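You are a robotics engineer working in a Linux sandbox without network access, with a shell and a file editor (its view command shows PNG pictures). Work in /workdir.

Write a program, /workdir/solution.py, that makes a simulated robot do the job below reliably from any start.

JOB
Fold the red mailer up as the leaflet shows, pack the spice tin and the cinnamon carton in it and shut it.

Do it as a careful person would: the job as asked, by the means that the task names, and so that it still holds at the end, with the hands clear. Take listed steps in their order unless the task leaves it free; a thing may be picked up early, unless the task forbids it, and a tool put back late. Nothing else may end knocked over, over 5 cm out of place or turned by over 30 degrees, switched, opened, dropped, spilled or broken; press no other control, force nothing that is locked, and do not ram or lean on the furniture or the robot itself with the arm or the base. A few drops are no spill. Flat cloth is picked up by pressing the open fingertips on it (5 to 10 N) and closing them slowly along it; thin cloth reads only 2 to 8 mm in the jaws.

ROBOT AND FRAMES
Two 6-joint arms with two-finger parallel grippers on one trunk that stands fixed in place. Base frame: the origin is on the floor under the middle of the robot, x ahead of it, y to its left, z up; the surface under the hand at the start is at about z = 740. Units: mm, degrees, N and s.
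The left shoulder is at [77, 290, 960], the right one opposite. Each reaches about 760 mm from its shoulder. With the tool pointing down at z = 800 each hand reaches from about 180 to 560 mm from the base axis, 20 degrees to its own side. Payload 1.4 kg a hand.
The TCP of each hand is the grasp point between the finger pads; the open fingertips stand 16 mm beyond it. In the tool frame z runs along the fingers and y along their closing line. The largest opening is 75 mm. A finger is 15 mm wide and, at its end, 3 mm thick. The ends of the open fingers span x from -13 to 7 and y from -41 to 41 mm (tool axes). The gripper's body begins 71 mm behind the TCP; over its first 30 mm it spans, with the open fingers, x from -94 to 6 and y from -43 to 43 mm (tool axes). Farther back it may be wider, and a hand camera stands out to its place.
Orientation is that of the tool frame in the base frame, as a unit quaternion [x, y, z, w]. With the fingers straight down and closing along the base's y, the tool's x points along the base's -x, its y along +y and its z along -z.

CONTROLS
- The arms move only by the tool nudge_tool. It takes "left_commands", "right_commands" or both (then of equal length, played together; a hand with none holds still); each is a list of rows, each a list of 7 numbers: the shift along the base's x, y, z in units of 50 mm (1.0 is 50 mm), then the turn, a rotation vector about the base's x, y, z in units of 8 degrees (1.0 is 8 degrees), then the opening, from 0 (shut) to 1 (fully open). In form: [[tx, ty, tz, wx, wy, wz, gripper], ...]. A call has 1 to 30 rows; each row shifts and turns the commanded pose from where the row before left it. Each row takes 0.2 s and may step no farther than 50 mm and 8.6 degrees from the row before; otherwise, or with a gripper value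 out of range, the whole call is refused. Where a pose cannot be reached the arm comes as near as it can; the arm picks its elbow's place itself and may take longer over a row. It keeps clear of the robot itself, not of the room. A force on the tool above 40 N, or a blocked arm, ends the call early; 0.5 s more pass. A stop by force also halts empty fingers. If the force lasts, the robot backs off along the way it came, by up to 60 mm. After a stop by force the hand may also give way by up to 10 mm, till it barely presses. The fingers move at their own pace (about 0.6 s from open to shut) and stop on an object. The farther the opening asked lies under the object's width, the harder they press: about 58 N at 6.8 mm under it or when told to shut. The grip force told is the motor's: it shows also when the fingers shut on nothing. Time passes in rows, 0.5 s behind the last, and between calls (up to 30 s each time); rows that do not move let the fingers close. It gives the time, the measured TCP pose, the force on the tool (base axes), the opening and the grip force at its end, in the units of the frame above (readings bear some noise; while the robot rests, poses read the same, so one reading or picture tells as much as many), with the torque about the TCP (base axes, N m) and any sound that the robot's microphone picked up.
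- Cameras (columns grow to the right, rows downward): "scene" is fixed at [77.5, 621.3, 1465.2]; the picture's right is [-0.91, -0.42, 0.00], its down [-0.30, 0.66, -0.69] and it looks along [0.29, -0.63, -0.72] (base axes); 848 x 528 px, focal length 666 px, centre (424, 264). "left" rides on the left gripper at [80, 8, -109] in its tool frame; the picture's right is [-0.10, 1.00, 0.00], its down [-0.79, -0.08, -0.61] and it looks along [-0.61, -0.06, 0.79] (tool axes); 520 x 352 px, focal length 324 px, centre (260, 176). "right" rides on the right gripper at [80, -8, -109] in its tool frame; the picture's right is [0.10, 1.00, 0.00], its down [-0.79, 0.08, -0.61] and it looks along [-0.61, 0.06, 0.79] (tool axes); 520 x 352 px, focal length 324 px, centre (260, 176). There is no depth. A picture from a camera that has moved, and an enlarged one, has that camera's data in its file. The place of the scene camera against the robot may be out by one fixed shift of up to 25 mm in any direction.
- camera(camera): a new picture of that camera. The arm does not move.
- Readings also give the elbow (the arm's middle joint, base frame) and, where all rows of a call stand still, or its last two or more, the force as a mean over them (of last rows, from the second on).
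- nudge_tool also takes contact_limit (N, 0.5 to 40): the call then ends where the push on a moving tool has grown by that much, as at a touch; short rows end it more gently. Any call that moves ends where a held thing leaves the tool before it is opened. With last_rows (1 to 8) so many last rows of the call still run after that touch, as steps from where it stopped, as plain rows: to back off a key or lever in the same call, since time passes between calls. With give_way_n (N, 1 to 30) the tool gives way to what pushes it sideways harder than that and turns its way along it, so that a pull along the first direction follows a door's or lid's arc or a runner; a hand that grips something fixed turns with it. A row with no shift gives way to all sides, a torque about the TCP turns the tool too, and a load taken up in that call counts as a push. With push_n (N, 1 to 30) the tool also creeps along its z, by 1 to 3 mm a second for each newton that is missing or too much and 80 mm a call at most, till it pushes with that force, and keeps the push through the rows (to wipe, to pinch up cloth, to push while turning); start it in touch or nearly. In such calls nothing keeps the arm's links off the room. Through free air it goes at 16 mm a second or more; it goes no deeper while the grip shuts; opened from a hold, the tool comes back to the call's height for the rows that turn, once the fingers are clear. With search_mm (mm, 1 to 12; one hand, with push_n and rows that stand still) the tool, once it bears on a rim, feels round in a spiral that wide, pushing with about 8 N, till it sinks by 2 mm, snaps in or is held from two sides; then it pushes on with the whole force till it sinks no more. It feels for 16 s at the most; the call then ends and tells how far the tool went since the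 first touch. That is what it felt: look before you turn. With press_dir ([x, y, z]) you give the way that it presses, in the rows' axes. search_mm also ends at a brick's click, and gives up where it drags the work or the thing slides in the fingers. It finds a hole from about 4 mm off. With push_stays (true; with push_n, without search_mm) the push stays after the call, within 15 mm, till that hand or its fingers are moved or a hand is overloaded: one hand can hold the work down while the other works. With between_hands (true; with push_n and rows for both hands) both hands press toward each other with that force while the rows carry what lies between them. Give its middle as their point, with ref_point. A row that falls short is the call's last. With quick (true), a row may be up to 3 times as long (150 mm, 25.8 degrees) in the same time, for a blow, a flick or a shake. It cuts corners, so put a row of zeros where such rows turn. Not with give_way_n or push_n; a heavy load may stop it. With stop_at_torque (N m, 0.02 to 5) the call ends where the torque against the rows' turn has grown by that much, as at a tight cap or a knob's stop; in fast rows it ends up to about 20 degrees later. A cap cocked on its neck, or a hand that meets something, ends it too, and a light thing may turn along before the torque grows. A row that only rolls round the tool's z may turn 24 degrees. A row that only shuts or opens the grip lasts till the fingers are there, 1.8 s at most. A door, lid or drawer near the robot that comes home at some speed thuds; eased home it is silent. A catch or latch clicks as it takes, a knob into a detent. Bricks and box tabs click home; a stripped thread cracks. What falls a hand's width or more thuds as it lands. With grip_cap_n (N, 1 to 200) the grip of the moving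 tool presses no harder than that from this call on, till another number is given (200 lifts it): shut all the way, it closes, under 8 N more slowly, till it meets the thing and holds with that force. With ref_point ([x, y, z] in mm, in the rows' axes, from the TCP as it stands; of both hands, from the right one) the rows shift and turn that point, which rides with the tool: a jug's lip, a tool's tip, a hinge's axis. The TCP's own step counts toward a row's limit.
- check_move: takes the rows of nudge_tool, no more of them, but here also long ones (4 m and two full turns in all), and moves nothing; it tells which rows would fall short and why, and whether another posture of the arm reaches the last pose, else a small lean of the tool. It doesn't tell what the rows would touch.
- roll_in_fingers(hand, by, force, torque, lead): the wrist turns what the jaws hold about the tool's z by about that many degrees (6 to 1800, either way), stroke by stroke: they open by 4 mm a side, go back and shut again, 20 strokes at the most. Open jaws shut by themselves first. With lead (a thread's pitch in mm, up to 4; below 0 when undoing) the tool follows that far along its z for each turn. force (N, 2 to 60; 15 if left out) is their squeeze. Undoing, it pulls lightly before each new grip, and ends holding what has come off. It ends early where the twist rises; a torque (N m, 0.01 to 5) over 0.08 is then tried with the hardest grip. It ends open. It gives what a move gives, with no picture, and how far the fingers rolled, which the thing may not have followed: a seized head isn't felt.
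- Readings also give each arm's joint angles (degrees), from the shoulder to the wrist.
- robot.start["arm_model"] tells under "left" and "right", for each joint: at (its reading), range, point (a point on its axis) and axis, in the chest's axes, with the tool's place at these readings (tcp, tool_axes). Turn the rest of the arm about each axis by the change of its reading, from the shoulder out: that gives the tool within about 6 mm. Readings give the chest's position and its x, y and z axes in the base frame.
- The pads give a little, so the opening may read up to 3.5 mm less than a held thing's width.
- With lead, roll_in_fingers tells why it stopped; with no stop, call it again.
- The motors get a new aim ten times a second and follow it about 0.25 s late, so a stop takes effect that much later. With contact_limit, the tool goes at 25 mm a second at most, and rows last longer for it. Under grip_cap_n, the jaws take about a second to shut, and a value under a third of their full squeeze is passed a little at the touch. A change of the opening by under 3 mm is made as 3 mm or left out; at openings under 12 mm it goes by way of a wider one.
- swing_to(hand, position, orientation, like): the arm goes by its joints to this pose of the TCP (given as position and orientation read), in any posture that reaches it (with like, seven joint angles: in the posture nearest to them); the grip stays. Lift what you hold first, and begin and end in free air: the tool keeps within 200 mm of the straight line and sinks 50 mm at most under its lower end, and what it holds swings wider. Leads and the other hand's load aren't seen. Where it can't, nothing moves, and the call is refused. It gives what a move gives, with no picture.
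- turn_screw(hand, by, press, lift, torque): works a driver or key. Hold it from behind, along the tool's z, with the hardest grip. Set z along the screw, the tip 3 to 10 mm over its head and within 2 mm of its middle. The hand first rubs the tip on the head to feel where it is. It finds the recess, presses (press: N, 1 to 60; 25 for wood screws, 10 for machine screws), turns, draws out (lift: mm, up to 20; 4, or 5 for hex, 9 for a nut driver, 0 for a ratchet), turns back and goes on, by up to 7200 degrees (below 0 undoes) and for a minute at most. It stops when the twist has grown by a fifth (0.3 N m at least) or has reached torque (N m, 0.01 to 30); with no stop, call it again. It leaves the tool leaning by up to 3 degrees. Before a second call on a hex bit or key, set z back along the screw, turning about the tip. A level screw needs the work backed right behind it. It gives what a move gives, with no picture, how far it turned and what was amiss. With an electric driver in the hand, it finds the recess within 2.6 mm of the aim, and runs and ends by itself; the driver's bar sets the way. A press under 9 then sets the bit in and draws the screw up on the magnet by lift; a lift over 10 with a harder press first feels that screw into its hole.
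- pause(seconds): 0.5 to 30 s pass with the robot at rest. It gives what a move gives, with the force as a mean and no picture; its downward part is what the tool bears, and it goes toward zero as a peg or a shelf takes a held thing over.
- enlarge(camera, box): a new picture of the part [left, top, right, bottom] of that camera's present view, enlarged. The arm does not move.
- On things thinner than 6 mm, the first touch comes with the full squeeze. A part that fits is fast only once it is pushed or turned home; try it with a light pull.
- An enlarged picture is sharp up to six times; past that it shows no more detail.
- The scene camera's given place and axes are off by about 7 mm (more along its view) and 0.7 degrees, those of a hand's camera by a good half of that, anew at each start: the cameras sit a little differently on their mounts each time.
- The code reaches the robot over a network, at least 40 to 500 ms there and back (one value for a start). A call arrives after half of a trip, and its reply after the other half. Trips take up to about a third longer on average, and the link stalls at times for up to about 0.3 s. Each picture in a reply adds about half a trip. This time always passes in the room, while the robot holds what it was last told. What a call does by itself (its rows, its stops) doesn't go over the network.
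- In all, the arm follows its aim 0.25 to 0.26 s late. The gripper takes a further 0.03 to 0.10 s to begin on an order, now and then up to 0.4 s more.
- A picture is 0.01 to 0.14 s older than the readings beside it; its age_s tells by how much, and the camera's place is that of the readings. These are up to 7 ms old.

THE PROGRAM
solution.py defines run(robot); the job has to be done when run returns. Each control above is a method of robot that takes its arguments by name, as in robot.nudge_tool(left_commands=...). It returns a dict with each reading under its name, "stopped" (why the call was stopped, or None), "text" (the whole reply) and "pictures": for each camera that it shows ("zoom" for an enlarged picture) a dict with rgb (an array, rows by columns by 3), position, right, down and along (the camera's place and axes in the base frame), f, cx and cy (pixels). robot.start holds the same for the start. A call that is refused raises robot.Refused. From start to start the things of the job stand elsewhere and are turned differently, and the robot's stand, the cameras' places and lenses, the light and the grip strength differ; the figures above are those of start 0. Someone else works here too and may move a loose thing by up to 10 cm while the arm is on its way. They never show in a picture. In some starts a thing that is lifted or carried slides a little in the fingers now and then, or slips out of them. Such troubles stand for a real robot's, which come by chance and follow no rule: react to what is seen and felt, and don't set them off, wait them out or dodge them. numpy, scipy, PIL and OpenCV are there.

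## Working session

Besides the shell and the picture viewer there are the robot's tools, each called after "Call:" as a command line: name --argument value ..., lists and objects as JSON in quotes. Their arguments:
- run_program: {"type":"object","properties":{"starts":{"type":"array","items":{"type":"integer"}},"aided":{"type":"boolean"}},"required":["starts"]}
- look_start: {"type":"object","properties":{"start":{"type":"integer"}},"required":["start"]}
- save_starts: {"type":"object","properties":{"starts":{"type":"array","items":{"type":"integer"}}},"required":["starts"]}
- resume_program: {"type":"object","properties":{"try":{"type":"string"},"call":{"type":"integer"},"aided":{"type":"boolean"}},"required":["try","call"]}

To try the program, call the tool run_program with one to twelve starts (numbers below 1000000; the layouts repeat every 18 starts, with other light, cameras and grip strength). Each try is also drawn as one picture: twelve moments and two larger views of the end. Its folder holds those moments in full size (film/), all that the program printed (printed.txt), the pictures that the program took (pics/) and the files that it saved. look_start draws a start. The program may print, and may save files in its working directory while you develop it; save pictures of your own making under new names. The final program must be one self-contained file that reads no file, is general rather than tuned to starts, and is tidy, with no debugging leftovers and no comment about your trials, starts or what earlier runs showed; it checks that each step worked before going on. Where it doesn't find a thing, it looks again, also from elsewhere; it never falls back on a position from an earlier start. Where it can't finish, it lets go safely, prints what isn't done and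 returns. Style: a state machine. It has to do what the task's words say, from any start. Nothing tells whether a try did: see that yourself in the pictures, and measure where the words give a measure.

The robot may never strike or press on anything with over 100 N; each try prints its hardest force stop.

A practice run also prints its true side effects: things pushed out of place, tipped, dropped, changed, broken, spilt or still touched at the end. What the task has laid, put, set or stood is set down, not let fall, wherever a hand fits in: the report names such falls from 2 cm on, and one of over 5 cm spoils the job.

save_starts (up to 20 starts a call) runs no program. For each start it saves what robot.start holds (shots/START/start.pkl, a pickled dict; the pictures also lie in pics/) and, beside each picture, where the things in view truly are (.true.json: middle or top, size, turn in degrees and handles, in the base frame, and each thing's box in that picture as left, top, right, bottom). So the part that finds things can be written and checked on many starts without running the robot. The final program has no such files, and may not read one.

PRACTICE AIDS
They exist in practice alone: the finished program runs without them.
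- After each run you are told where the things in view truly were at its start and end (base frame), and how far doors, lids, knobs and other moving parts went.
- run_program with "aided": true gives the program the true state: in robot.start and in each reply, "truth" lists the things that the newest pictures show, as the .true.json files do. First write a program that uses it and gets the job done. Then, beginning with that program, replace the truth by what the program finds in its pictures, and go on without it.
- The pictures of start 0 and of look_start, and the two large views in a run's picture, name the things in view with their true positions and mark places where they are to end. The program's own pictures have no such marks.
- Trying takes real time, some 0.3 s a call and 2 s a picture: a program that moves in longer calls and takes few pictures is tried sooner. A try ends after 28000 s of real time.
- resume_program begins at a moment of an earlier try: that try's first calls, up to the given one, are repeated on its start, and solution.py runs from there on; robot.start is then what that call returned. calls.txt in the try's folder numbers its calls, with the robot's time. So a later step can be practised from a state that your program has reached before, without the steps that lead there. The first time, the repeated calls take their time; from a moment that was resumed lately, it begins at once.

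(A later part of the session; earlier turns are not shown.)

Call:
run_program --starts '[200,201,202,203,204,205,206,207,208,209,210,211]'

```text
start 200: the program ran to its end; ended at 792 s after 373 calls; force stops 0; side effects: none; picture: runs/096_start200/film.png
truly, at the start (base frame, mm): red mailer middle [276.0, 40.0, 741.0], turned -69.0 degrees; spice tin middle [394.0, 360.0, 750.0], turned -165.0 degrees; red mailer inside top [280.0, 42.0, 743.0], turned -69.0 degrees; cinnamon carton middle [405.0, -292.0, 750.0], turned 107.0 degrees; red mailer right wall top middle [336.0, -116.0, 741.0], turned to 0.0 degrees (shut 90.0, open 0.0); red mailer right outer wall middle [323.0, -82.0, 741.0], turned to -0.0 degrees (shut 90.0, open 0.0); red mailer right inner wall middle [349.0, -148.0, 741.0], turned to 0.0 degrees (shut 90.0, open 0.0); red mailer right front ear middle [235.0, -105.0, 741.0], turned to -0.0 degrees (shut 90.0, open 0.0); red mailer right back ear middle [404.0, -41.0, 741.0], turned to 0.0 degrees (shut 90.0, open 0.0); red mailer front wall middle [191.0, 7.0, 741.0], turned to 0.0 degrees (shut 90.0, open 0.0); red mailer back wall middle [362.0, 73.0, 741.0], turned to -0.0 degrees (shut 90.0, open 0.0); red mailer right lid wing middle [486.0, 2.0, 741.0], turned to 0.0 degrees (shut 90.0, open 0.0); red mailer lid middle [446.0, 105.0, 741.0], turned to -0.0 degrees (shut 90.0, open 0.0); red mailer left front ear middle [148.0, 121.0, 741.0], turned to -0.0 degrees (shut 90.0, open 0.0); red mailer left outer wall middle [229.0, 162.0, 741.0], turned to -0.0 degrees (shut 90.0, open 0.0); red mailer left back ear middle [317.0, 186.0, 741.0], turned to 0.0 degrees (shut 90.0, open 0.0)
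truly, at the end (base frame, mm): red mailer middle [386.0, -3.0, 741.0], turned -91.0 degrees; red mailer left wall top middle [388.0, 93.0, 807.0], turned to 88.6 degrees (shut 90.0, open 0.0); red mailer right wall top middle [383.0, -98.0, 807.0], turned to 90.1 degrees (shut 90.0, open 0.0); red mailer left lid wing middle [388.0, 82.0, 780.0], turned to 95.4 degrees (shut 90.0, open 0.0); red mailer left outer wall middle [388.0, 96.0, 774.0], turned to 89.6 degrees (shut 90.0, open 0.0); red mailer left inner wall middle [388.0, 89.0, 775.0], turned to 90.8 degrees (shut 90.0, open 0.0); red mailer right lid wing middle [384.0, -87.0, 780.0], turned to 95.2 degrees (shut 90.0, open 0.0); red mailer right outer wall middle [383.0, -101.0, 774.0], turned to 89.6 degrees (shut 90.0, open 0.0); red mailer right inner wall middle [383.0, -94.0, 775.0], turned to 89.2 degrees (shut 90.0, open 0.0); red mailer lid middle [386.0, -3.0, 804.0], turned to 91.1 degrees (shut 90.0, open 0.0); red mailer back wall middle [444.0, -4.0, 774.0], turned to 91.2 degrees (shut 90.0, open 0.0); red mailer tuck flap middle [329.0, -1.0, 773.0], turned to 88.5 degrees (shut 90.0, open 0.0); red mailer front wall middle [326.0, -1.0, 774.0], turned to 89.2 degrees (shut 90.0, open 0.0); leaflet middle [731.0, 50.0, 873.0], turned -90.0 degrees
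truly, parts that move: red mailer right wall top turns from 90 (shut) to 0 (open) degrees: 0 at the start, -0.6 to 99.4 on the way, 90.1 at the end; red mailer right outer wall turns from 90 (shut) to 0 (open) degrees: -0 at the start, -0.6 to 90.4 on the way, 89.6 at the end; red mailer right inner wall turns from 90 (shut) to 0 (open) degrees: 0 at the start, 0 to 109 on the way, 89.2 at the end; red mailer right front ear turns from 90 (shut) to 0 (open) degrees: -0 at the start, -0 to 157.3 on the way, 89.5 at the end; red mailer right back ear turns from 90 (shut) to 0 (open) degrees: 0 at the start, -34.7 to 154.5 on the way, 89.5 at the end; red mailer front wall turns from 90 (shut) to 0 (open) degrees: 0 at the start, 0 to 102.9 on the way, 89.2 at the end; red mailer back wall turns from 90 (shut) to 0 (open) degrees: -0 at the start, -0.1 to 149.6 on the way, 91.2 at the end; red mailer right lid wing turns from 90 (shut) to 0 (open) degrees: 0 at the start, 0 to 166.7 on the way, 95.2 at the end
The mailer is folded, packed and shut.

start 201: the program ran to its end; ended at 746 s after 365 calls; force stops 0; side effects: none; picture: runs/096_start201/film.png
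truly, at the start (base frame, mm): red mailer middle [373.0, 64.0, 741.0], turned -92.0 degrees; spice tin middle [556.0, 281.0, 750.0], turned -125.0 degrees; red mailer inside top [377.0, 64.0, 743.0], turned -92.0 degrees; cinnamon carton middle [507.0, -248.0, 750.0], turned 164.0 degrees; red mailer right wall top middle [366.0, -103.0, 741.0], turned to 0.0 degrees (shut 90.0, open 0.0); red mailer right outer wall middle [368.0, -67.0, 741.0], turned to -0.0 degrees (shut 90.0, open 0.0); red mailer right front ear middle [278.0, -53.0, 741.0], turned to -0.0 degrees (shut 90.0, open 0.0); red mailer right inner wall middle [365.0, -138.0, 741.0], turned to 0.0 degrees (shut 90.0, open 0.0); red mailer right back ear middle [458.0, -61.0, 741.0], turned to 0.0 degrees (shut 90.0, open 0.0); red mailer front wall middle [282.0, 68.0, 741.0], turned to 0.0 degrees (shut 90.0, open 0.0); red mailer back wall middle [465.0, 60.0, 741.0], turned to -0.0 degrees (shut 90.0, open 0.0); red mailer right lid wing middle [550.0, -55.0, 741.0], turned to 0.0 degrees (shut 90.0, open 0.0); red mailer lid middle [555.0, 56.0, 741.0], turned to -0.0 degrees (shut 90.0, open 0.0); red mailer left front ear middle [288.0, 189.0, 741.0], turned to -0.0 degrees (shut 90.0, open 0.0); red mailer left outer wall middle [379.0, 195.0, 741.0], turned to -0.0 degrees (shut 90.0, open 0.0); red mailer left inner wall middle [382.0, 266.0, 741.0], turned to 0.0 degrees (shut 90.0, open 0.0)
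truly, at the end (base frame, mm): red mailer left wall top middle [385.0, 92.0, 807.0], turned to 88.8 degrees (shut 90.0, open 0.0); red mailer right wall top middle [382.0, -98.0, 807.0], turned to 89.1 degrees (shut 90.0, open 0.0); red mailer left lid wing middle [385.0, 82.0, 780.0], turned to 94.4 degrees (shut 90.0, open 0.0); red mailer left outer wall middle [385.0, 95.0, 774.0], turned to 89.6 degrees (shut 90.0, open 0.0); red mailer left inner wall middle [385.0, 88.0, 775.0], turned to 90.5 degrees (shut 90.0, open 0.0); red mailer right lid wing middle [383.0, -88.0, 780.0], turned to 95.4 degrees (shut 90.0, open 0.0); red mailer right outer wall middle [382.0, -102.0, 774.0], turned to 89.6 degrees (shut 90.0, open 0.0); red mailer right inner wall middle [382.0, -95.0, 775.0], turned to 90.3 degrees (shut 90.0, open 0.0); red mailer lid middle [384.0, -3.0, 804.0], turned to 91.1 degrees (shut 90.0, open 0.0); red mailer back wall middle [442.0, -4.0, 774.0], turned to 91.2 degrees (shut 90.0, open 0.0); red mailer tuck flap middle [327.0, -3.0, 773.0], turned to 88.5 degrees (shut 90.0, open 0.0); red mailer front wall middle [324.0, -3.0, 774.0], turned to 89.2 degrees (shut 90.0, open 0.0); leaflet middle [778.0, 53.0, 873.0], turned -90.0 degrees
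truly, parts that move: red mailer right wall top turns from 90 (shut) to 0 (open) degrees: 0 at the start, -0.6 to 99.6 on the way, 89.1 at the end; red mailer right outer wall turns from 90 (shut) to 0 (open) degrees: -0 at the start, -0.7 to 90.4 on the way, 89.6 at the end; red mailer right front ear turns from 90 (shut) to 0 (open) degrees: -0 at the start, -0 to 155.9 on the way, 89.5 at the end; red mailer right inner wall turns from 90 (shut) to 0 (open) degrees: 0 at the start, 0 to 109.9 on the way, 90.3 at the end; red mailer right back ear turns from 90 (shut) to 0 (open) degrees: 0 at the start, -34.9 to 148 on the way, 89.5 at the end; red mailer front wall turns from 90 (shut) to 0 (open) degrees: 0 at the start, 0 to 102.6 on the way, 89.2 at the end; red mailer back wall turns from 90 (shut) to 0 (open) degrees: -0 at the start, -0.1 to 149.7 on the way, 91.2 at the end; red mailer right lid wing turns from 90 (shut) to 0 (open) degrees: 0 at the start, 0 to 167.2 on the way, 95.4 at the end
The mailer is folded, packed and shut.

start 202: the program ran to its end; ended at 845 s after 426 calls; force stops 1, the hardest at 40 N; side effects: none; picture: runs/096_start202/film.png
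truly, at the start (base frame, mm): red mailer middle [432.0, 31.0, 741.0], turned -79.0 degrees; spice tin middle [591.0, 270.0, 750.0], turned 146.0 degrees; red mailer inside top [436.0, 32.0, 743.0], turned -79.0 degrees; cinnamon carton middle [561.0, -371.0, 750.0], turned 145.0 degrees; red mailer left inner wall middle [394.0, 229.0, 741.0], turned to 0.0 degrees (shut 90.0, open 0.0); red mailer left wall top middle [401.0, 195.0, 741.0], turned to 0.0 degrees (shut 90.0, open 0.0); red mailer left outer wall middle [407.0, 159.0, 741.0], turned to -0.0 degrees (shut 90.0, open 0.0); red mailer right inner wall middle [471.0, -168.0, 741.0], turned to 0.0 degrees (shut 90.0, open 0.0); red mailer right front ear middle [367.0, -105.0, 741.0], turned to -0.0 degrees (shut 90.0, open 0.0); red mailer left front ear middle [321.0, 133.0, 741.0], turned to -0.0 degrees (shut 90.0, open 0.0); red mailer left back ear middle [498.0, 167.0, 741.0], turned to 0.0 degrees (shut 90.0, open 0.0)
truly, at the end (base frame, mm): red mailer left wall top middle [374.0, 91.0, 807.0], turned to 89.4 degrees (shut 90.0, open 0.0); red mailer right wall top middle [376.0, -99.0, 807.0], turned to 89.1 degrees (shut 90.0, open 0.0); red mailer left lid wing middle [375.0, 81.0, 780.0], turned to 94.3 degrees (shut 90.0, open 0.0); red mailer left outer wall middle [374.0, 94.0, 774.0], turned to 89.6 degrees (shut 90.0, open 0.0); red mailer left inner wall middle [374.0, 87.0, 775.0], turned to 90.0 degrees (shut 90.0, open 0.0); red mailer right lid wing middle [377.0, -89.0, 780.0], turned to 95.0 degrees (shut 90.0, open 0.0); red mailer right outer wall middle [376.0, -103.0, 774.0], turned to 89.6 degrees (shut 90.0, open 0.0); red mailer right inner wall middle [376.0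, -96.0, 775.0], turned to 90.3 degrees (shut 90.0, open 0.0); red mailer lid middle [375.0, -4.0, 804.0], turned to 91.1 degrees (shut 90.0, open 0.0); red mailer back wall middle [433.0, -3.0, 774.0], turned to 91.2 degrees (shut 90.0, open 0.0); red mailer tuck flap middle [319.0, -5.0, 773.0], turned to 88.5 degrees (shut 90.0, open 0.0); red mailer front wall middle [316.0, -5.0, 774.0], turned to 89.2 degrees (shut 90.0, open 0.0)
truly, parts that move: red mailer left inner wall turns from 90 (shut) to 0 (open) degrees: 0 at the start, -0.1 to 108.8 on the way, 90 at the end; red mailer left wall top turns from 90 (shut) to 0 (open) degrees: 0 at the start, 0 to 97.5 on the way, 89.4 at the end; red mailer left outer wall turns from 90 (shut) to 0 (open) degrees: -0 at the start, -0 to 90.6 on the way, 89.6 at the end; red mailer right inner wall turns from 90 (shut) to 0 (open) degrees: 0 at the start, 0 to 108.8 on the way, 90.3 at the end; red mailer right front ear turns from 90 (shut) to 0 (open) degrees: -0 at the start, -0 to 157.1 on the way, 89.5 at the end; red mailer left front ear turns from 90 (shut) to 0 (open) degrees: -0 at the start, -0 to 164.3 on the way, 89.5 at the end; red mailer left back ear turns from 90 (shut) to 0 (open) degrees: 0 at the start, -30.1 to 142.9 on the way, 89.5 at the end; red mailer front wall turns from 90 (shut) to 0 (open) degrees: 0 at the start, 0 to 103.1 on the way, 89.2 at the end
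Could not clear the way to the bench: a finger came down on the spice tin
Could not raise the front wall: a move ended early: stopped in row 3 (left hand): the force on the tool passed its limit at 40 N (the readings are from after the stop); the commanded pose is now the measured one
The mailer is folded, packed and shut.

start 203: the program ran to its end; ended at 741 s after 356 calls; force stops 0; side effects: none; picture: runs/096_start203/film.png
truly, at the start (base frame, mm): red mailer middle [308.0, 68.0, 741.0], turned -106.0 degrees; spice tin middle [349.0, 380.0, 750.0], turned -50.0 degrees; red mailer inside top [312.0, 67.0, 743.0], turned -106.0 degrees; cinnamon carton middle [338.0, -305.0, 750.0], turned -141.0 degrees; red mailer right back ear middle [362.0, -73.0, 741.0], turned to 0.0 degrees (shut 90.0, open 0.0); red mailer right wall top middle [262.0, -92.0, 741.0], turned to 0.0 degrees (shut 90.0, open 0.0); red mailer right outer wall middle [272.0, -58.0, 741.0], turned to -0.0 degrees (shut 90.0, open 0.0); red mailer right inner wall middle [253.0, -126.0, 741.0], turned to 0.0 degrees (shut 90.0, open 0.0); red mailer right lid wing middle [453.0, -88.0, 741.0], turned to 0.0 degrees (shut 90.0, open 0.0); red mailer left wall top middle [353.0, 229.0, 741.0], turned to 0.0 degrees (shut 90.0, open 0.0); red mailer left outer wall middle [344.0, 194.0, 741.0], turned to -0.0 degrees (shut 90.0, open 0.0); red mailer left inner wall middle [363.0, 263.0, 741.0], turned to 0.0 degrees (shut 90.0, open 0.0); red mailer right front ear middle [188.0, -24.0, 741.0], turned to -0.0 degrees (shut 90.0, open 0.0); red mailer left front ear middle [254.0, 210.0, 741.0], turned to -0.0 degrees (shut 90.0, open 0.0); red mailer back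 wall middle [396.0, 43.0, 741.0], turned to -0.0 degrees (shut 90.0, open 0.0); red mailer left back ear middle [428.0, 161.0, 741.0], turned to 0.0 degrees (shut 90.0, open 0.0)
truly, at the end (base frame, mm): red mailer right wall top middle [401.0, -101.0, 807.0], turned to 90.1 degrees (shut 90.0, open 0.0); red mailer left wall top middle [390.0, 89.0, 807.0], turned to 89.4 degrees (shut 90.0, open 0.0); red mailer right lid wing middle [402.0, -90.0, 780.0], turned to 96.8 degrees (shut 90.0, open 0.0); red mailer left lid wing middle [391.0, 79.0, 780.0], turned to 95.0 degrees (shut 90.0, open 0.0); red mailer right outer wall middle [402.0, -105.0, 774.0], turned to 89.6 degrees (shut 90.0, open 0.0); red mailer left outer wall middle [390.0, 92.0, 774.0], turned to 89.6 degrees (shut 90.0, open 0.0); red mailer right inner wall middle [401.0, -98.0, 775.0], turned to 89.3 degrees (shut 90.0, open 0.0); red mailer left inner wall middle [390.0, 85.0, 775.0], turned to 90.0 degrees (shut 90.0, open 0.0); red mailer lid middle [396.0, -6.0, 804.0], turned to 91.2 degrees (shut 90.0, open 0.0); red mailer back wall middle [454.0, -3.0, 774.0], turned to 91.1 degrees (shut 90.0, open 0.0); red mailer tuck flap middle [339.0, -10.0, 773.0], turned to 88.4 degrees (shut 90.0, open 0.0); red mailer front wall middle [336.0, -10.0, 774.0], turned to 89.3 degrees (shut 90.0, open 0.0); leaflet middle [731.0, 50.0, 873.0], turned -90.0 degrees
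truly, parts that move: red mailer right back ear turns from 90 (shut) to 0 (open) degrees: 0 at the start, -32 to 164.7 on the way, 89.5 at the end; red mailer right wall top turns from 90 (shut) to 0 (open) degrees: 0 at the start, 0 to 99.3 on the way, 90.1 at the end; red mailer right outer wall turns from 90 (shut) to 0 (open) degrees: -0 at the start, -0 to 90.4 on the way, 89.6 at the end; red mailer right inner wall turns from 90 (shut) to 0 (open) degrees: 0 at the start, 0 to 108.8 on the way, 89.3 at the end; red mailer right lid wing turns from 90 (shut) to 0 (open) degrees: 0 at the start, 0 to 167.2 on the way, 96.8 at the end; red mailer left wall top turns from 90 (shut) to 0 (open) degrees: 0 at the start, -0.6 to 99.4 on the way, 89.4 at the end; red mailer left outer wall turns from 90 (shut) to 0 (open) degrees: -0 at the start, -0.2 to 90.4 on the way, 89.6 at the end; red mailer left inner wall turns from 90 (shut) to 0 (open) degrees: 0 at the start, 0 to 108.5 on the way, 90 at the end
The mailer is folded, packed and shut.

start 204: the program ran to its end; ended at 693 s after 349 calls; force stops 0; side effects: none; picture: runs/096_start204/film.png
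truly, at the start (base frame, mm): red mailer middle [307.0, 46.0, 741.0], turned -106.0 degrees; spice tin middle [516.0, 295.0, 750.0], turned 108.0 degrees; red mailer inside top [311.0, 45.0, 743.0], turned -106.0 degrees; cinnamon carton middle [410.0, -252.0, 750.0], turned -167.0 degrees; red mailer right back ear middle [360.0, -96.0, 741.0], turned to 0.0 degrees (shut 90.0, open 0.0); red mailer right outer wall middle [271.0, -80.0, 741.0], turned to -0.0 degrees (shut 90.0, open 0.0); red mailer left outer wall middle [343.0, 172.0, 741.0], turned to -0.0 degrees (shut 90.0, open 0.0); red mailer right wall top middle [261.0, -114.0, 741.0], turned to 0.0 degrees (shut 90.0, open 0.0); red mailer left front ear middle [254.0, 187.0, 741.0], turned to -0.0 degrees (shut 90.0, open 0.0); red mailer left wall top middle [353.0, 206.0, 741.0], turned to 0.0 degrees (shut 90.0, open 0.0); red mailer right inner wall middle [251.0, -148.0, 741.0], turned to 0.0 degrees (shut 90.0, open 0.0); red mailer front wall middle [219.0, 71.0, 741.0], turned to 0.0 degrees (shut 90.0, open 0.0); red mailer left back ear middle [427.0, 137.0, 741.0], turned to 0.0 degrees (shut 90.0, open 0.0); red mailer left inner wall middle [363.0, 240.0, 741.0], turned to 0.0 degrees (shut 90.0, open 0.0); red mailer back wall middle [395.0, 21.0, 741.0], turned to -0.0 degrees (shut 90.0, open 0.0); red mailer right lid wing middle [451.0, -111.0, 741.0], turned to 0.0 degrees (shut 90.0, open 0.0)
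truly, at the end (base frame, mm): red mailer left wall top middle [373.0, 81.0, 807.0], turned to 89.0 degrees (shut 90.0, open 0.0); red mailer right wall top middle [366.0, -110.0, 807.0], turned to 90.2 degrees (shut 90.0, open 0.0); red mailer left lid wing middle [373.0, 70.0, 780.0], turned to 95.3 degrees (shut 90.0, open 0.0); red mailer left outer wall middle [373.0, 84.0, 774.0], turned to 89.6 degrees (shut 90.0, open 0.0); red mailer left inner wall middle [372.0, 77.0, 775.0], turned to 90.4 degrees (shut 90.0, open 0.0); red mailer right lid wing middle [367.0, -100.0, 780.0], turned to 94.7 degrees (shut 90.0, open 0.0); red mailer right outer wall middle [366.0, -113.0, 774.0], turned to 89.6 degrees (shut 90.0, open 0.0); red mailer right inner wall middle [366.0, -106.0, 774.0], turned to 89.2 degrees (shut 90.0, open 0.0); red mailer lid middle [370.0, -15.0, 804.0], turned to 91.0 degrees (shut 90.0, open 0.0); red mailer back wall middle [428.0, -16.0, 774.0], turned to 91.2 degrees (shut 90.0, open 0.0); red mailer tuck flap middle [313.0, -13.0, 773.0], turned to 88.6 degrees (shut 90.0, open 0.0); red mailer front wall middle [310.0, -13.0, 774.0], turned to 89.2 degrees (shut 90.0, open 0.0); leaflet middle [731.0, 0.0, 873.0], turned -90.0 degrees
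truly, parts that move: red mailer right back ear turns from 90 (shut) to 0 (open) degrees: 0 at the start, -31.1 to 153.8 on the way, 89.5 at the end; red mailer right outer wall turns from 90 (shut) to 0 (open) degrees: -0 at the start, -0 to 90.4 on the way, 89.6 at the end; red mailer left outer wall turns from 90 (shut) to 0 (open) degrees: -0 at the start, -0.2 to 90.4 on the way, 89.6 at the end; red mailer right wall top turns from 90 (shut) to 0 (open) degrees: 0 at the start, 0 to 98.5 on the way, 90.2 at the end; red mailer left front ear turns from 90 (shut) to 0 (open) degrees: -0 at the start, -0 to 158.6 on the way, 89.5 at the end; red mailer left wall top turns from 90 (shut) to 0 (open) degrees: 0 at the start, -0.6 to 98.1 on the way, 89 at the end; red mailer right inner wall turns from 90 (shut) to 0 (open) degrees: 0 at the start, 0 to 107.7 on the way, 89.2 at the end; red mailer front wall turns from 90 (shut) to 0 (open) degrees: 0 at the start, 0 to 103.8 on the way, 89.2 at the end
The mailer is folded, packed and shut.

start 205: the program ran to its end; ended at 831 s after 382 calls; force stops 0; side effects: none; picture: runs/096_start205/film.png
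truly, at the start (base frame, mm): red mailer middle [309.0, 7.0, 741.0], turned -110.0 degrees; spice tin middle [447.0, 278.0, 750.0], turned 23.0 degrees; red mailer inside top [313.0, 6.0, 743.0], turned -110.0 degrees; cinnamon carton middle [341.0, -311.0, 750.0], turned 76.0 degrees; red mailer left outer wall middle [355.0, 130.0, 741.0], turned to -0.0 degrees (shut 90.0, open 0.0); red mailer left front ear middle [267.0, 152.0, 741.0], turned to -0.0 degrees (shut 90.0, open 0.0); red mailer left wall top middle [367.0, 164.0, 741.0], turned to 0.0 degrees (shut 90.0, open 0.0); red mailer right lid wing middle [442.0, -160.0, 741.0], turned to 0.0 degrees (shut 90.0, open 0.0); red mailer right back ear middle [352.0, -138.0, 741.0], turned to 0.0 degrees (shut 90.0, open 0.0); red mailer left inner wall middle [379.0, 197.0, 741.0], turned to 0.0 degrees (shut 90.0, open 0.0); red mailer front wall middle [224.0, 39.0, 741.0], turned to 0.0 degrees (shut 90.0, open 0.0); red mailer left back ear middle [436.0, 90.0, 741.0], turned to 0.0 degrees (shut 90.0, open 0.0); red mailer right wall top middle [252.0, -149.0, 741.0], turned to 0.0 degrees (shut 90.0, open 0.0); red mailer right inner wall middle [240.0, -182.0, 741.0], turned to 0.0 degrees (shut 90.0, open 0.0); red mailer right outer wall middle [264.0, -116.0, 741.0], turned to -0.0 degrees (shut 90.0, open 0.0); red mailer back wall middle [396.0, -24.0, 741.0], turned to -0.0 degrees (shut 90.0, open 0.0)
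truly, at the end (base frame, mm): red mailer left wall top middle [399.0, 81.0, 807.0], turned to 88.8 degrees (shut 90.0, open 0.0); red mailer right wall top middle [399.0, -109.0, 806.0], turned to 90.9 degrees (shut 90.0, open 0.0); red mailer left lid wing middle [399.0, 71.0, 780.0], turned to 95.8 degrees (shut 90.0, open 0.0); red mailer left outer wall middle [399.0, 85.0, 774.0], turned to 89.6 degrees (shut 90.0, open 0.0); red mailer right lid wing middle [400.0, -99.0, 780.0], turned to 95.8 degrees (shut 90.0, open 0.0); red mailer left inner wall middle [399.0, 77.0, 775.0], turned to 90.6 degrees (shut 90.0, open 0.0); red mailer right outer wall middle [399.0, -112.0, 774.0], turned to 89.6 degrees (shut 90.0, open 0.0); red mailer right inner wall middle [399.0, -105.0, 774.0], turned to 88.5 degrees (shut 90.0, open 0.0); red mailer lid middle [399.0, -14.0, 804.0], turned to 91.2 degrees (shut 90.0, open 0.0); red mailer back wall middle [457.0, -14.0, 774.0], turned to 91.1 degrees (shut 90.0, open 0.0); red mailer tuck flap middle [342.0, -14.0, 773.0], turned to 88.4 degrees (shut 90.0, open 0.0); red mailer front wall middle [339.0, -14.0, 774.0], turned to 89.3 degrees (shut 90.0, open 0.0); leaflet middle [731.0, -17.0, 873.0], turned -90.0 degrees
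truly, parts that move: red mailer left outer wall turns from 90 (shut) to 0 (open) degrees: -0 at the start, -0 to 90.6 on the way, 89.6 at the end; red mailer left front ear turns from 90 (shut) to 0 (open) degrees: -0 at the start, -0 to 159.7 on the way, 89.5 at the end; red mailer left wall top turns from 90 (shut) to 0 (open) degrees: 0 at the start, -0.7 to 96.9 on the way, 88.8 at the end; red mailer right lid wing turns from 90 (shut) to 0 (open) degrees: 0 at the start, 0 to 165.7 on the way, 95.8 at the end; red mailer right back ear turns from 90 (shut) to 0 (open) degrees: 0 at the start, -18.1 to 144.4 on the way, 89.5 at the end; red mailer left inner wall turns from 90 (shut) to 0 (open) degrees: 0 at the start, 0 to 108.2 on the way, 90.6 at the end; red mailer front wall turns from 90 (shut) to 0 (open) degrees: 0 at the start, 0 to 102.8 on the way, 89.3 at the end; red mailer left back ear turns from 90 (shut) to 0 (open) degrees: 0 at the start, -20.1 to 149.9 on the way, 89.5 at the end
The mailer is folded, packed and shut.

start 206: the program ran to its end; ended at 821 s after 385 calls; force stops 0; side effects: none; picture: runs/096_start206/film.png
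truly, at the start (base frame, mm): red mailer middle [352.0, -23.0, 741.0], turned -55.0 degrees; spice tin middle [304.0, 250.0, 750.0], turned -39.0 degrees; red mailer inside top [355.0, -21.0, 743.0], turned -55.0 degrees; cinnamon carton middle [360.0, -345.0, 750.0], turned -44.0 degrees; red mailer right front ear middle [348.0, -174.0, 741.0], turned to -0.0 degrees (shut 90.0, open 0.0); red mailer front wall middle [277.0, -75.0, 741.0], turned to 0.0 degrees (shut 90.0, open 0.0); red mailer right outer wall middle [427.0, -130.0, 741.0], turned to -0.0 degrees (shut 90.0, open 0.0); red mailer left wall top middle [256.0, 114.0, 741.0], turned to 0.0 degrees (shut 90.0, open 0.0); red mailer right wall top middle [448.0, -159.0, 741.0], turned to 0.0 degrees (shut 90.0, open 0.0); red mailer left outer wall middle [277.0, 84.0, 741.0], turned to -0.0 degrees (shut 90.0, open 0.0); red mailer left inner wall middle [236.0, 143.0, 741.0], turned to 0.0 degrees (shut 90.0, open 0.0); red mailer left front ear middle [209.0, 25.0, 741.0], turned to -0.0 degrees (shut 90.0, open 0.0); red mailer right inner wall middle [468.0, -188.0, 741.0], turned to 0.0 degrees (shut 90.0, open 0.0); red mailer left back ear middle [356.0, 128.0, 741.0], turned to 0.0 degrees (shut 90.0, open 0.0); red mailer right back ear middle [496.0, -70.0, 741.0], turned to 0.0 degrees (shut 90.0, open 0.0); red mailer back wall middle [427.0, 30.0, 741.0], turned to -0.0 degrees (shut 90.0, open 0.0)
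truly, at the end (base frame, mm): red mailer middle [379.0, -5.0, 741.0], turned -91.0 degrees; red mailer left wall top middle [381.0, 90.0, 807.0], turned to 88.2 degrees (shut 90.0, open 0.0); red mailer right wall top middle [376.0, -100.0, 807.0], turned to 89.9 degrees (shut 90.0, open 0.0); red mailer left lid wing middle [381.0, 80.0, 780.0], turned to 95.4 degrees (shut 90.0, open 0.0); red mailer left outer wall middle [381.0, 94.0, 774.0], turned to 89.6 degrees (shut 90.0, open 0.0); red mailer left inner wall middle [381.0, 87.0, 775.0], turned to 91.2 degrees (shut 90.0, open 0.0); red mailer right lid wing middle [377.0, -89.0, 780.0], turned to 95.4 degrees (shut 90.0, open 0.0); red mailer right outer wall middle [376.0, -103.0, 774.0], turned to 89.6 degrees (shut 90.0, open 0.0); red mailer right inner wall middle [377.0, -96.0, 775.0], turned to 89.5 degrees (shut 90.0, open 0.0); red mailer lid middle [379.0, -5.0, 804.0], turned to 91.2 degrees (shut 90.0, open 0.0); red mailer back wall middle [437.0, -6.0, 774.0], turned to 91.1 degrees (shut 90.0, open 0.0); red mailer tuck flap middle [322.0, -4.0, 773.0], turned to 88.5 degrees (shut 90.0, open 0.0); red mailer front wall middle [319.0, -3.0, 774.0], turned to 89.2 degrees (shut 90.0, open 0.0); leaflet middle [781.0, -50.0, 873.0], turned -90.0 degrees
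truly, parts that move: red mailer right front ear turns from 90 (shut) to 0 (open) degrees: -0 at the start, -0.6 to 157.7 on the way, 89.5 at the end; red mailer front wall turns from 90 (shut) to 0 (open) degrees: 0 at the start, 0 to 103.8 on the way, 89.2 at the end; red mailer right outer wall turns from 90 (shut) to 0 (open) degrees: -0 at the start, -0 to 90.4 on the way, 89.6 at the end; red mailer left wall top turns from 90 (shut) to 0 (open) degrees: 0 at the start, 0 to 94.6 on the way, 88.2 at the end; red mailer right wall top turns from 90 (shut) to 0 (open) degrees: 0 at the start, -0.7 to 98.4 on the way, 89.9 at the end; red mailer left outer wall turns from 90 (shut) to 0 (open) degrees: -0 at the start, -0 to 90.5 on the way, 89.6 at the end; red mailer left inner wall turns from 90 (shut) to 0 (open) degrees: 0 at the start, -0.1 to 110.9 on the way, 91.2 at the end; red mailer left front ear turns from 90 (shut) to 0 (open) degrees: -0 at the start, -0 to 158 on the way, 89.5 at the end
The mailer is folded, packed and shut.

start 207: the program ran to its end; ended at 786 s after 388 calls; force stops 0; side effects: none; picture: runs/096_start207/film.png
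truly, at the start (base frame, mm): red mailer middle [291.0, 43.0, 741.0], turned -97.0 degrees; spice tin middle [266.0, 325.0, 750.0], turned 164.0 degrees; red mailer inside top [295.0, 42.0, 743.0], turned -97.0 degrees; cinnamon carton middle [524.0, -256.0, 750.0], turned -109.0 degrees; red mailer left back ear middle [395.0, 152.0, 741.0], turned to 0.0 degrees (shut 90.0, open 0.0); red mailer left outer wall middle [307.0, 173.0, 741.0], turned to -0.0 degrees (shut 90.0, open 0.0); red mailer left wall top middle [312.0, 209.0, 741.0], turned to 0.0 degrees (shut 90.0, open 0.0); red mailer left inner wall middle [316.0, 244.0, 741.0], turned to 0.0 degrees (shut 90.0, open 0.0); red mailer left lid wing middle [485.0, 130.0, 741.0], turned to 0.0 degrees (shut 90.0, open 0.0); red mailer back wall middle [382.0, 31.0, 741.0], turned to -0.0 degrees (shut 90.0, open 0.0); red mailer left front ear middle [217.0, 175.0, 741.0], turned to -0.0 degrees (shut 90.0, open 0.0); red mailer lid middle [471.0, 20.0, 741.0], turned to -0.0 degrees (shut 90.0, open 0.0); red mailer front wall middle [200.0, 55.0, 741.0], turned to 0.0 degrees (shut 90.0, open 0.0); red mailer tuck flap middle [556.0, 9.0, 741.0], turned to -0.0 degrees (shut 90.0, open 0.0); red mailer right back ear middle [365.0, -89.0, 741.0], turned to 0.0 degrees (shut 90.0, open 0.0); red mailer right outer wall middle [274.0, -87.0, 741.0], turned to -0.0 degrees (shut 90.0, open 0.0)
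truly, at the end (base frame, mm): red mailer middle [396.0, -14.0, 741.0], turned -90.0 degrees; red mailer left wall top middle [395.0, 82.0, 807.0], turned to 88.1 degrees (shut 90.0, open 0.0); red mailer right wall top middle [396.0, -109.0, 806.0], turned to 90.5 degrees (shut 90.0, open 0.0); red mailer left lid wing middle [396.0, 71.0, 780.0], turned to 94.6 degrees (shut 90.0, open 0.0); red mailer left outer wall middle [395.0, 85.0, 774.0], turned to 89.6 degrees (shut 90.0, open 0.0); red mailer left inner wall middle [395.0, 78.0, 775.0], turned to 91.2 degrees (shut 90.0, open 0.0); red mailer right lid wing middle [397.0, -98.0, 780.0], turned to 95.4 degrees (shut 90.0, open 0.0); red mailer right outer wall middle [396.0, -112.0, 774.0], turned to 89.6 degrees (shut 90.0, open 0.0); red mailer right inner wall middle [396.0, -105.0, 774.0], turned to 88.9 degrees (shut 90.0, open 0.0); red mailer lid middle [396.0, -14.0, 804.0], turned to 91.0 degrees (shut 90.0, open 0.0); red mailer back wall middle [454.0, -13.0, 774.0], turned to 91.2 degrees (shut 90.0, open 0.0); red mailer tuck flap middle [339.0, -14.0, 773.0], turned to 88.6 degrees (shut 90.0, open 0.0); red mailer front wall middle [336.0, -14.0, 774.0], turned to 89.2 degrees (shut 90.0, open 0.0); leaflet middle [731.0, 0.0, 873.0], turned -90.0 degrees
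truly, parts that move: red mailer left back ear turns from 90 (shut) to 0 (open) degrees: 0 at the start, -26.4 to 153.7 on the way, 89.5 at the end; red mailer left outer wall turns from 90 (shut) to 0 (open) degrees: -0 at the start, -0 to 90.4 on the way, 89.6 at the end; red mailer left wall top turns from 90 (shut) to 0 (open) degrees: 0 at the start, -0.6 to 98.9 on the way, 88.1 at the end; red mailer left inner wall turns from 90 (shut) to 0 (open) degrees: 0 at the start, 0 to 110 on the way, 91.2 at the end; red mailer left lid wing turns from 90 (shut) to 0 (open) degrees: 0 at the start, -2 to 165.5 on the way, 94.6 at the end; red mailer back wall turns from 90 (shut) to 0 (open) degrees: -0 at the start, -0.1 to 147 on the way, 91.2 at the end; red mailer left front ear turns from 90 (shut) to 0 (open) degrees: -0 at the start, -0 to 151.7 on the way, 89.5 at the end; red mailer lid turns from 90 (shut) to 0 (open) degrees: -0 at the start, -4.5 to 91.1 on the way, 91 at the end
The mailer is folded, packed and shut.

start 208: the program ran to its end; ended at 776 s after 376 calls; force stops 0; side effects: none; picture: runs/096_start208/film.png
truly, at the start (base frame, mm): red mailer middle [279.0, -103.0, 741.0], turned -58.0 degrees; spice tin middle [295.0, 206.0, 750.0], turned -59.0 degrees; red mailer inside top [282.0, -101.0, 743.0], turned -58.0 degrees; cinnamon carton middle [358.0, -394.0, 750.0], turned 128.0 degrees; red mailer left back ear middle [290.0, 48.0, 741.0], turned to 0.0 degrees (shut 90.0, open 0.0); red mailer left outer wall middle [209.0, 8.0, 741.0], turned to -0.0 degrees (shut 90.0, open 0.0); red mailer left wall top middle [189.0, 38.0, 741.0], turned to 0.0 degrees (shut 90.0, open 0.0); red mailer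 back wall middle [356.0, -54.0, 741.0], turned to -0.0 degrees (shut 90.0, open 0.0); red mailer left inner wall middle [171.0, 68.0, 741.0], turned to 0.0 degrees (shut 90.0, open 0.0); red mailer left lid wing middle [373.0, 88.0, 741.0], turned to 0.0 degrees (shut 90.0, open 0.0); red mailer left front ear middle [138.0, -48.0, 741.0], turned to -0.0 degrees (shut 90.0, open 0.0); red mailer lid middle [432.0, -6.0, 741.0], turned to -0.0 degrees (shut 90.0, open 0.0); red mailer right front ear middle [267.0, -253.0, 741.0], turned to -0.0 degrees (shut 90.0, open 0.0); red mailer front wall middle [201.0, -151.0, 741.0], turned to 0.0 degrees (shut 90.0, open 0.0); red mailer right outer wall middle [348.0, -213.0, 741.0], turned to -0.0 degrees (shut 90.0, open 0.0); red mailer right wall top middle [368.0, -244.0, 741.0], turned to 0.0 degrees (shut 90.0, open 0.0)
truly, at the end (base frame, mm): red mailer right wall top middle [389.0, -107.0, 806.0], turned to 90.8 degrees (shut 90.0, open 0.0); red mailer left wall top middle [388.0, 84.0, 807.0], turned to 89.6 degrees (shut 90.0, open 0.0); red mailer right lid wing middle [389.0, -96.0, 780.0], turned to 95.2 degrees (shut 90.0, open 0.0); red mailer left lid wing middle [389.0, 73.0, 780.0], turned to 95.0 degrees (shut 90.0, open 0.0); red mailer right outer wall middle [389.0, -110.0, 774.0], turned to 89.6 degrees (shut 90.0, open 0.0); red mailer right inner wall middle [389.0, -103.0, 774.0], turned to 88.6 degrees (shut 90.0, open 0.0); red mailer left outer wall middle [388.0, 87.0, 774.0], turned to 89.6 degrees (shut 90.0, open 0.0); red mailer left inner wall middle [388.0, 80.0, 775.0], turned to 89.7 degrees (shut 90.0, open 0.0); red mailer lid middle [389.0, -12.0, 804.0], turned to 91.2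 degrees (shut 90.0, open 0.0); red mailer back wall middle [447.0, -12.0, 774.0], turned to 91.1 degrees (shut 90.0, open 0.0); red mailer front wall middle [329.0, -12.0, 774.0], turned to 89.2 degrees (shut 90.0, open 0.0); red mailer tuck flap middle [332.0, -12.0, 773.0], turned to 88.4 degrees (shut 90.0, open 0.0); leaflet middle [731.0, -100.0, 873.0], turned -90.0 degrees
truly, parts that move: red mailer left back ear turns from 90 (shut) to 0 (open) degrees: 0 at the start, -36.7 to 145.7 on the way, 89.5 at the end; red mailer left outer wall turns from 90 (shut) to 0 (open) degrees: -0 at the start, -0.9 to 90.4 on the way, 89.6 at the end; red mailer left wall top turns from 90 (shut) to 0 (open) degrees: 0 at the start, -0.6 to 97.9 on the way, 89.6 at the end; red mailer back wall turns from 90 (shut) to 0 (open) degrees: -0 at the start, -0.1 to 150.1 on the way, 91.1 at the end; red mailer left inner wall turns from 90 (shut) to 0 (open) degrees: 0 at the start, 0 to 108.3 on the way, 89.7 at the end; red mailer left lid wing turns from 90 (shut) to 0 (open) degrees: 0 at the start, -1.1 to 166.1 on the way, 95 at the end; red mailer left front ear turns from 90 (shut) to 0 (open) degrees: -0 at the start, -0 to 158.8 on the way, 89.5 at the end; red mailer lid turns from 90 (shut) to 0 (open) degrees: -0 at the start, -4.3 to 91.2 on the way, 91.2 at the end
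The mailer is folded, packed and shut.

start 209: the program ran to its end; ended at 740 s after 375 calls; force stops 0; side effects: none; picture: runs/096_start209/film.png
truly, at the start (base frame, mm): red mailer middle [355.0, 100.0, 741.0], turned -99.0 degrees; spice tin middle [597.0, 327.0, 750.0], turned 117.0 degrees; red mailer inside top [359.0, 100.0, 743.0], turned -99.0 degrees; cinnamon carton middle [456.0, -301.0, 750.0], turned 80.0 degrees; red mailer right inner wall middle [322.0, -99.0, 741.0], turned to 0.0 degrees (shut 90.0, open 0.0); red mailer right wall top middle [328.0, -64.0, 741.0], turned to 0.0 degrees (shut 90.0, open 0.0); red mailer right front ear middle [247.0, -5.0, 741.0], turned to -0.0 degrees (shut 90.0, open 0.0); red mailer right outer wall middle [334.0, -29.0, 741.0], turned to -0.0 degrees (shut 90.0, open 0.0); red mailer right back ear middle [425.0, -34.0, 741.0], turned to 0.0 degrees (shut 90.0, open 0.0); red mailer front wall middle [265.0, 115.0, 741.0], turned to 0.0 degrees (shut 90.0, open 0.0); red mailer left inner wall middle [388.0, 300.0, 741.0], turned to 0.0 degrees (shut 90.0, open 0.0); red mailer back wall middle [446.0, 86.0, 741.0], turned to -0.0 degrees (shut 90.0, open 0.0); red mailer left wall top middle [382.0, 265.0, 741.0], turned to 0.0 degrees (shut 90.0, open 0.0); red mailer right lid wing middle [517.0, -39.0, 741.0], turned to 0.0 degrees (shut 90.0, open 0.0); red mailer left front ear middle [286.0, 235.0, 741.0], turned to -0.0 degrees (shut 90.0, open 0.0); red mailer left outer wall middle [377.0, 230.0, 741.0], turned to -0.0 degrees (shut 90.0, open 0.0)
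truly, at the end (base frame, mm): red mailer middle [393.0, 45.0, 741.0], turned -87.0 degrees; spice tin middle [584.0, 372.0, 750.0], turned 147.0 degrees; red mailer inside top [397.0, 45.0, 743.0], turned -87.0 degrees; cinnamon carton middle [488.0, -325.0, 750.0], turned 50.0 degrees; red mailer left wall top middle [389.0, 140.0, 807.0], turned to 88.5 degrees (shut 90.0, open 0.0); red mailer left lid wing middle [447.0, 159.0, 865.0], turned to 4.5 degrees (shut 90.0, open 0.0); red mailer left front ear middle [356.0, 139.0, 772.0], turned to 89.5 degrees (shut 90.0, open 0.0); red mailer tuck flap middle [456.0, 48.0, 950.0], turned to -0.5 degrees (shut 90.0, open 0.0); red mailer left inner wall middle [389.0, 137.0, 775.0], turned to 90.9 degrees (shut 90.0, open 0.0); red mailer left outer wall middle [388.0, 144.0, 774.0], turned to 89.6 degrees (shut 90.0, open 0.0); red mailer lid middle [454.0, 48.0, 864.0], turned to -0.8 degrees (shut 90.0, open 0.0); red mailer front wall middle [334.0, 43.0, 774.0], turned to 90.8 degrees (shut 90.0, open 0.0); red mailer right lid wing middle [459.0, -63.0, 864.0], turned to -1.2 degrees (shut 90.0, open 0.0); red mailer back wall middle [452.0, 48.0, 774.0], turned to 89.5 degrees (shut 90.0, open 0.0); red mailer right front ear middle [342.0, -78.0, 773.0], turned to 5.3 degrees (shut 90.0, open 0.0); red mailer right back ear middle [431.0, -52.0, 773.0], turned to 81.3 degrees (shut 90.0, open 0.0)
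truly, parts that move: red mailer right inner wall turns from 90 (shut) to 0 (open) degrees: 0 at the start, -2 to 68 on the way, 35 at the end; red mailer right wall top turns from 90 (shut) to 0 (open) degrees: 0 at the start, -0.6 to 104 on the way, 55.1 at the end; red mailer right front ear turns from 90 (shut) to 0 (open) degrees: -0 at the start, -2.5 to 10.5 on the way, 5.3 at the end; red mailer right outer wall turns from 90 (shut) to 0 (open) degrees: -0 at the start, -0.2 to 2.9 on the way, 1.5 at the end; red mailer right back ear turns from 90 (shut) to 0 (open) degrees: 0 at the start, -23.7 to 141.2 on the way, 81.3 at the end; red mailer front wall turns from 90 (shut) to 0 (open) degrees: 0 at the start, 0 to 102.9 on the way, 90.8 at the end; red mailer left inner wall turns from 90 (shut) to 0 (open) degrees: 0 at the start, 0 to 109 on the way, 90.9 at the end; red mailer back wall turns from 90 (shut) to 0 (open) degrees: -0 at the start, -0.1 to 146.2 on the way, 89.5 at the end
Could not clear the way to the bench: a move ended early: stopped in row 3 (left hand): the held thing left the tool; the commanded pose is now the measured one
Stopped: too many tries to lock the right wall. Not done: lock the right wall, pack the spice tin, pack the cinnamon carton, leave a gap for the tuck flap, fold the tuck flap, fold the lid's right wing, fold the lid's left wing, lower the lid, tuck the flap in, press the lid shut

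start 210: the program ran to its end; ended at 784 s after 359 calls; force stops 0; side effects: none; picture: runs/096_start210/film.png
truly, at the start (base frame, mm): red mailer middle [424.0, 90.0, 741.0], turned -72.0 degrees; spice tin middle [533.0, 431.0, 750.0], turned -173.0 degrees; red mailer inside top [427.0, 92.0, 743.0], turned -72.0 degrees; cinnamon carton middle [651.0, -188.0, 750.0], turned -6.0 degrees; red mailer left inner wall middle [360.0, 282.0, 741.0], turned to 0.0 degrees (shut 90.0, open 0.0); red mailer left wall top middle [371.0, 249.0, 741.0], turned to 0.0 degrees (shut 90.0, open 0.0); red mailer left outer wall middle [382.0, 215.0, 741.0], turned to -0.0 degrees (shut 90.0, open 0.0); red mailer right inner wall middle [487.0, -102.0, 741.0], turned to 0.0 degrees (shut 90.0, open 0.0); red mailer right front ear middle [376.0, -53.0, 741.0], turned to -0.0 degrees (shut 90.0, open 0.0); red mailer left back ear middle [471.0, 234.0, 741.0], turned to 0.0 degrees (shut 90.0, open 0.0); red mailer left front ear middle [300.0, 177.0, 741.0], turned to -0.0 degrees (shut 90.0, open 0.0); red mailer right wall top middle [476.0, -68.0, 741.0], turned to 0.0 degrees (shut 90.0, open 0.0)
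truly, at the end (base frame, mm): red mailer left wall top middle [377.0, 86.0, 807.0], turned to 89.6 degrees (shut 90.0, open 0.0); red mailer right wall top middle [369.0, -104.0, 806.0], turned to 90.6 degrees (shut 90.0, open 0.0); red mailer left lid wing middle [377.0, 76.0, 780.0], turned to 95.1 degrees (shut 90.0, open 0.0); red mailer left outer wall middle [377.0, 90.0, 774.0], turned to 89.6 degrees (shut 90.0, open 0.0); red mailer left inner wall middle [377.0, 83.0, 775.0], turned to 89.8 degrees (shut 90.0, open 0.0); red mailer right lid wing middle [370.0, -94.0, 780.0], turned to 94.4 degrees (shut 90.0, open 0.0); red mailer right outer wall middle [369.0, -107.0, 774.0], turned to 89.6 degrees (shut 90.0, open 0.0); red mailer right inner wall middle [369.0, -100.0, 774.0], turned to 88.8 degrees (shut 90.0, open 0.0); red mailer lid middle [373.0, -9.0, 804.0], turned to 90.9 degrees (shut 90.0, open 0.0); red mailer back wall middle [431.0, -11.0, 774.0], turned to 91.2 degrees (shut 90.0, open 0.0); red mailer tuck flap middle [317.0, -6.0, 773.0], turned to 88.7 degrees (shut 90.0, open 0.0); red mailer front wall middle [314.0, -6.0, 774.0], turned to 89.2 degrees (shut 90.0, open 0.0)
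truly, parts that move: red mailer left inner wall turns from 90 (shut) to 0 (open) degrees: 0 at the start, -0.1 to 108.9 on the way, 89.8 at the end; red mailer left wall top turns from 90 (shut) to 0 (open) degrees: 0 at the start, 0 to 99.4 on the way, 89.6 at the end; red mailer left outer wall turns from 90 (shut) to 0 (open) degrees: -0 at the start, -0 to 90.4 on the way, 89.6 at the end; red mailer right inner wall turns from 90 (shut) to 0 (open) degrees: 0 at the start, 0 to 104.2 on the way, 88.8 at the end; red mailer right front ear turns from 90 (shut) to 0 (open) degrees: -0 at the start, -0 to 154.9 on the way, 89.5 at the end; red mailer left back ear turns from 90 (shut) to 0 (open) degrees: 0 at the start, -32.3 to 149.7 on the way, 89.5 at the end; red mailer left front ear turns from 90 (shut) to 0 (open) degrees: -0 at the start, -0 to 157.6 on the way, 89.5 at the end; red mailer right wall top turns from 90 (shut) to 0 (open) degrees: 0 at the start, -0.6 to 99.3 on the way, 90.6 at the end
The mailer is folded, packed and shut.

start 211: the program ran to its end; ended at 813 s after 362 calls; force stops 0; side effects: none; picture: runs/096_start211/film.png
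truly, at the start (base frame, mm): red mailer middle [464.0, 43.0, 741.0], turned -102.0 degrees; spice tin middle [570.0, 367.0, 750.0], turned 35.0 degrees; red mailer inside top [468.0, 42.0, 743.0], turned -102.0 degrees; cinnamon carton middle [623.0, -241.0, 750.0], turned -68.0 degrees; red mailer right inner wall middle [422.0, -155.0, 741.0], turned to 0.0 degrees (shut 90.0, open 0.0); red mailer right wall top middle [430.0, -121.0, 741.0], turned to 0.0 degrees (shut 90.0, open 0.0); red mailer left inner wall middle [506.0, 240.0, 741.0], turned to 0.0 degrees (shut 90.0, open 0.0); red mailer right outer wall middle [437.0, -85.0, 741.0], turned to -0.0 degrees (shut 90.0, open 0.0); red mailer right front ear middle [351.0, -57.0, 741.0], turned to -0.0 degrees (shut 90.0, open 0.0); red mailer left front ear middle [401.0, 180.0, 741.0], turned to -0.0 degrees (shut 90.0, open 0.0)
truly, at the end (base frame, mm): red mailer left wall top middle [408.0, 88.0, 807.0], turned to 88.8 degrees (shut 90.0, open 0.0); red mailer right wall top middle [409.0, -103.0, 807.0], turned to 89.8 degrees (shut 90.0, open 0.0); red mailer left lid wing middle [408.0, 78.0, 780.0], turned to 94.0 degrees (shut 90.0, open 0.0); red mailer left outer wall middle [408.0, 91.0, 774.0], turned to 89.6 degrees (shut 90.0, open 0.0); red mailer left inner wall middle [408.0, 84.0, 775.0], turned to 90.6 degrees (shut 90.0, open 0.0); red mailer right lid wing middle [409.0, -91.0, 780.0], turned to 97.3 degrees (shut 90.0, open 0.0); red mailer right outer wall middle [409.0, -106.0, 774.0], turned to 89.6 degrees (shut 90.0, open 0.0); red mailer right inner wall middle [409.0, -99.0, 775.0], turned to 89.6 degrees (shut 90.0, open 0.0); red mailer lid middle [408.0, -7.0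, 804.0], turned to 91.1 degrees (shut 90.0, open 0.0); red mailer back wall middle [466.0, -7.0, 774.0], turned to 91.2 degrees (shut 90.0, open 0.0); red mailer tuck flap middle [352.0, -8.0, 773.0], turned to 88.5 degrees (shut 90.0, open 0.0); red mailer front wall middle [349.0, -8.0, 774.0], turned to 89.2 degrees (shut 90.0, open 0.0)
truly, parts that move: red mailer right inner wall turns from 90 (shut) to 0 (open) degrees: 0 at the start, 0 to 109.2 on the way, 89.6 at the end; red mailer right wall top turns from 90 (shut) to 0 (open) degrees: 0 at the start, -0.7 to 99.5 on the way, 89.8 at the end; red mailer left inner wall turns from 90 (shut) to 0 (open) degrees: 0 at the start, 0 to 109.3 on the way, 90.6 at the end; red mailer right outer wall turns from 90 (shut) to 0 (open) degrees: -0 at the start, -0.2 to 90.4 on the way, 89.6 at the end; red mailer right front ear turns from 90 (shut) to 0 (open) degrees: -0 at the start, -0 to 153.3 on the way, 89.5 at the end; red mailer left front ear turns from 90 (shut) to 0 (open) degrees: -0 at the start, -0 to 162.8 on the way, 89.5 at the end; red mailer front wall turns from 90 (shut) to 0 (open) degrees: 0 at the start, 0 to 103 on the way, 89.2 at the end; red mailer left outer wall turns from 90 (shut) to 0 (open) degrees: -0 at the start, -0 to 90.4 on the way, 89.6 at the end
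The mailer is folded, packed and shut.
```

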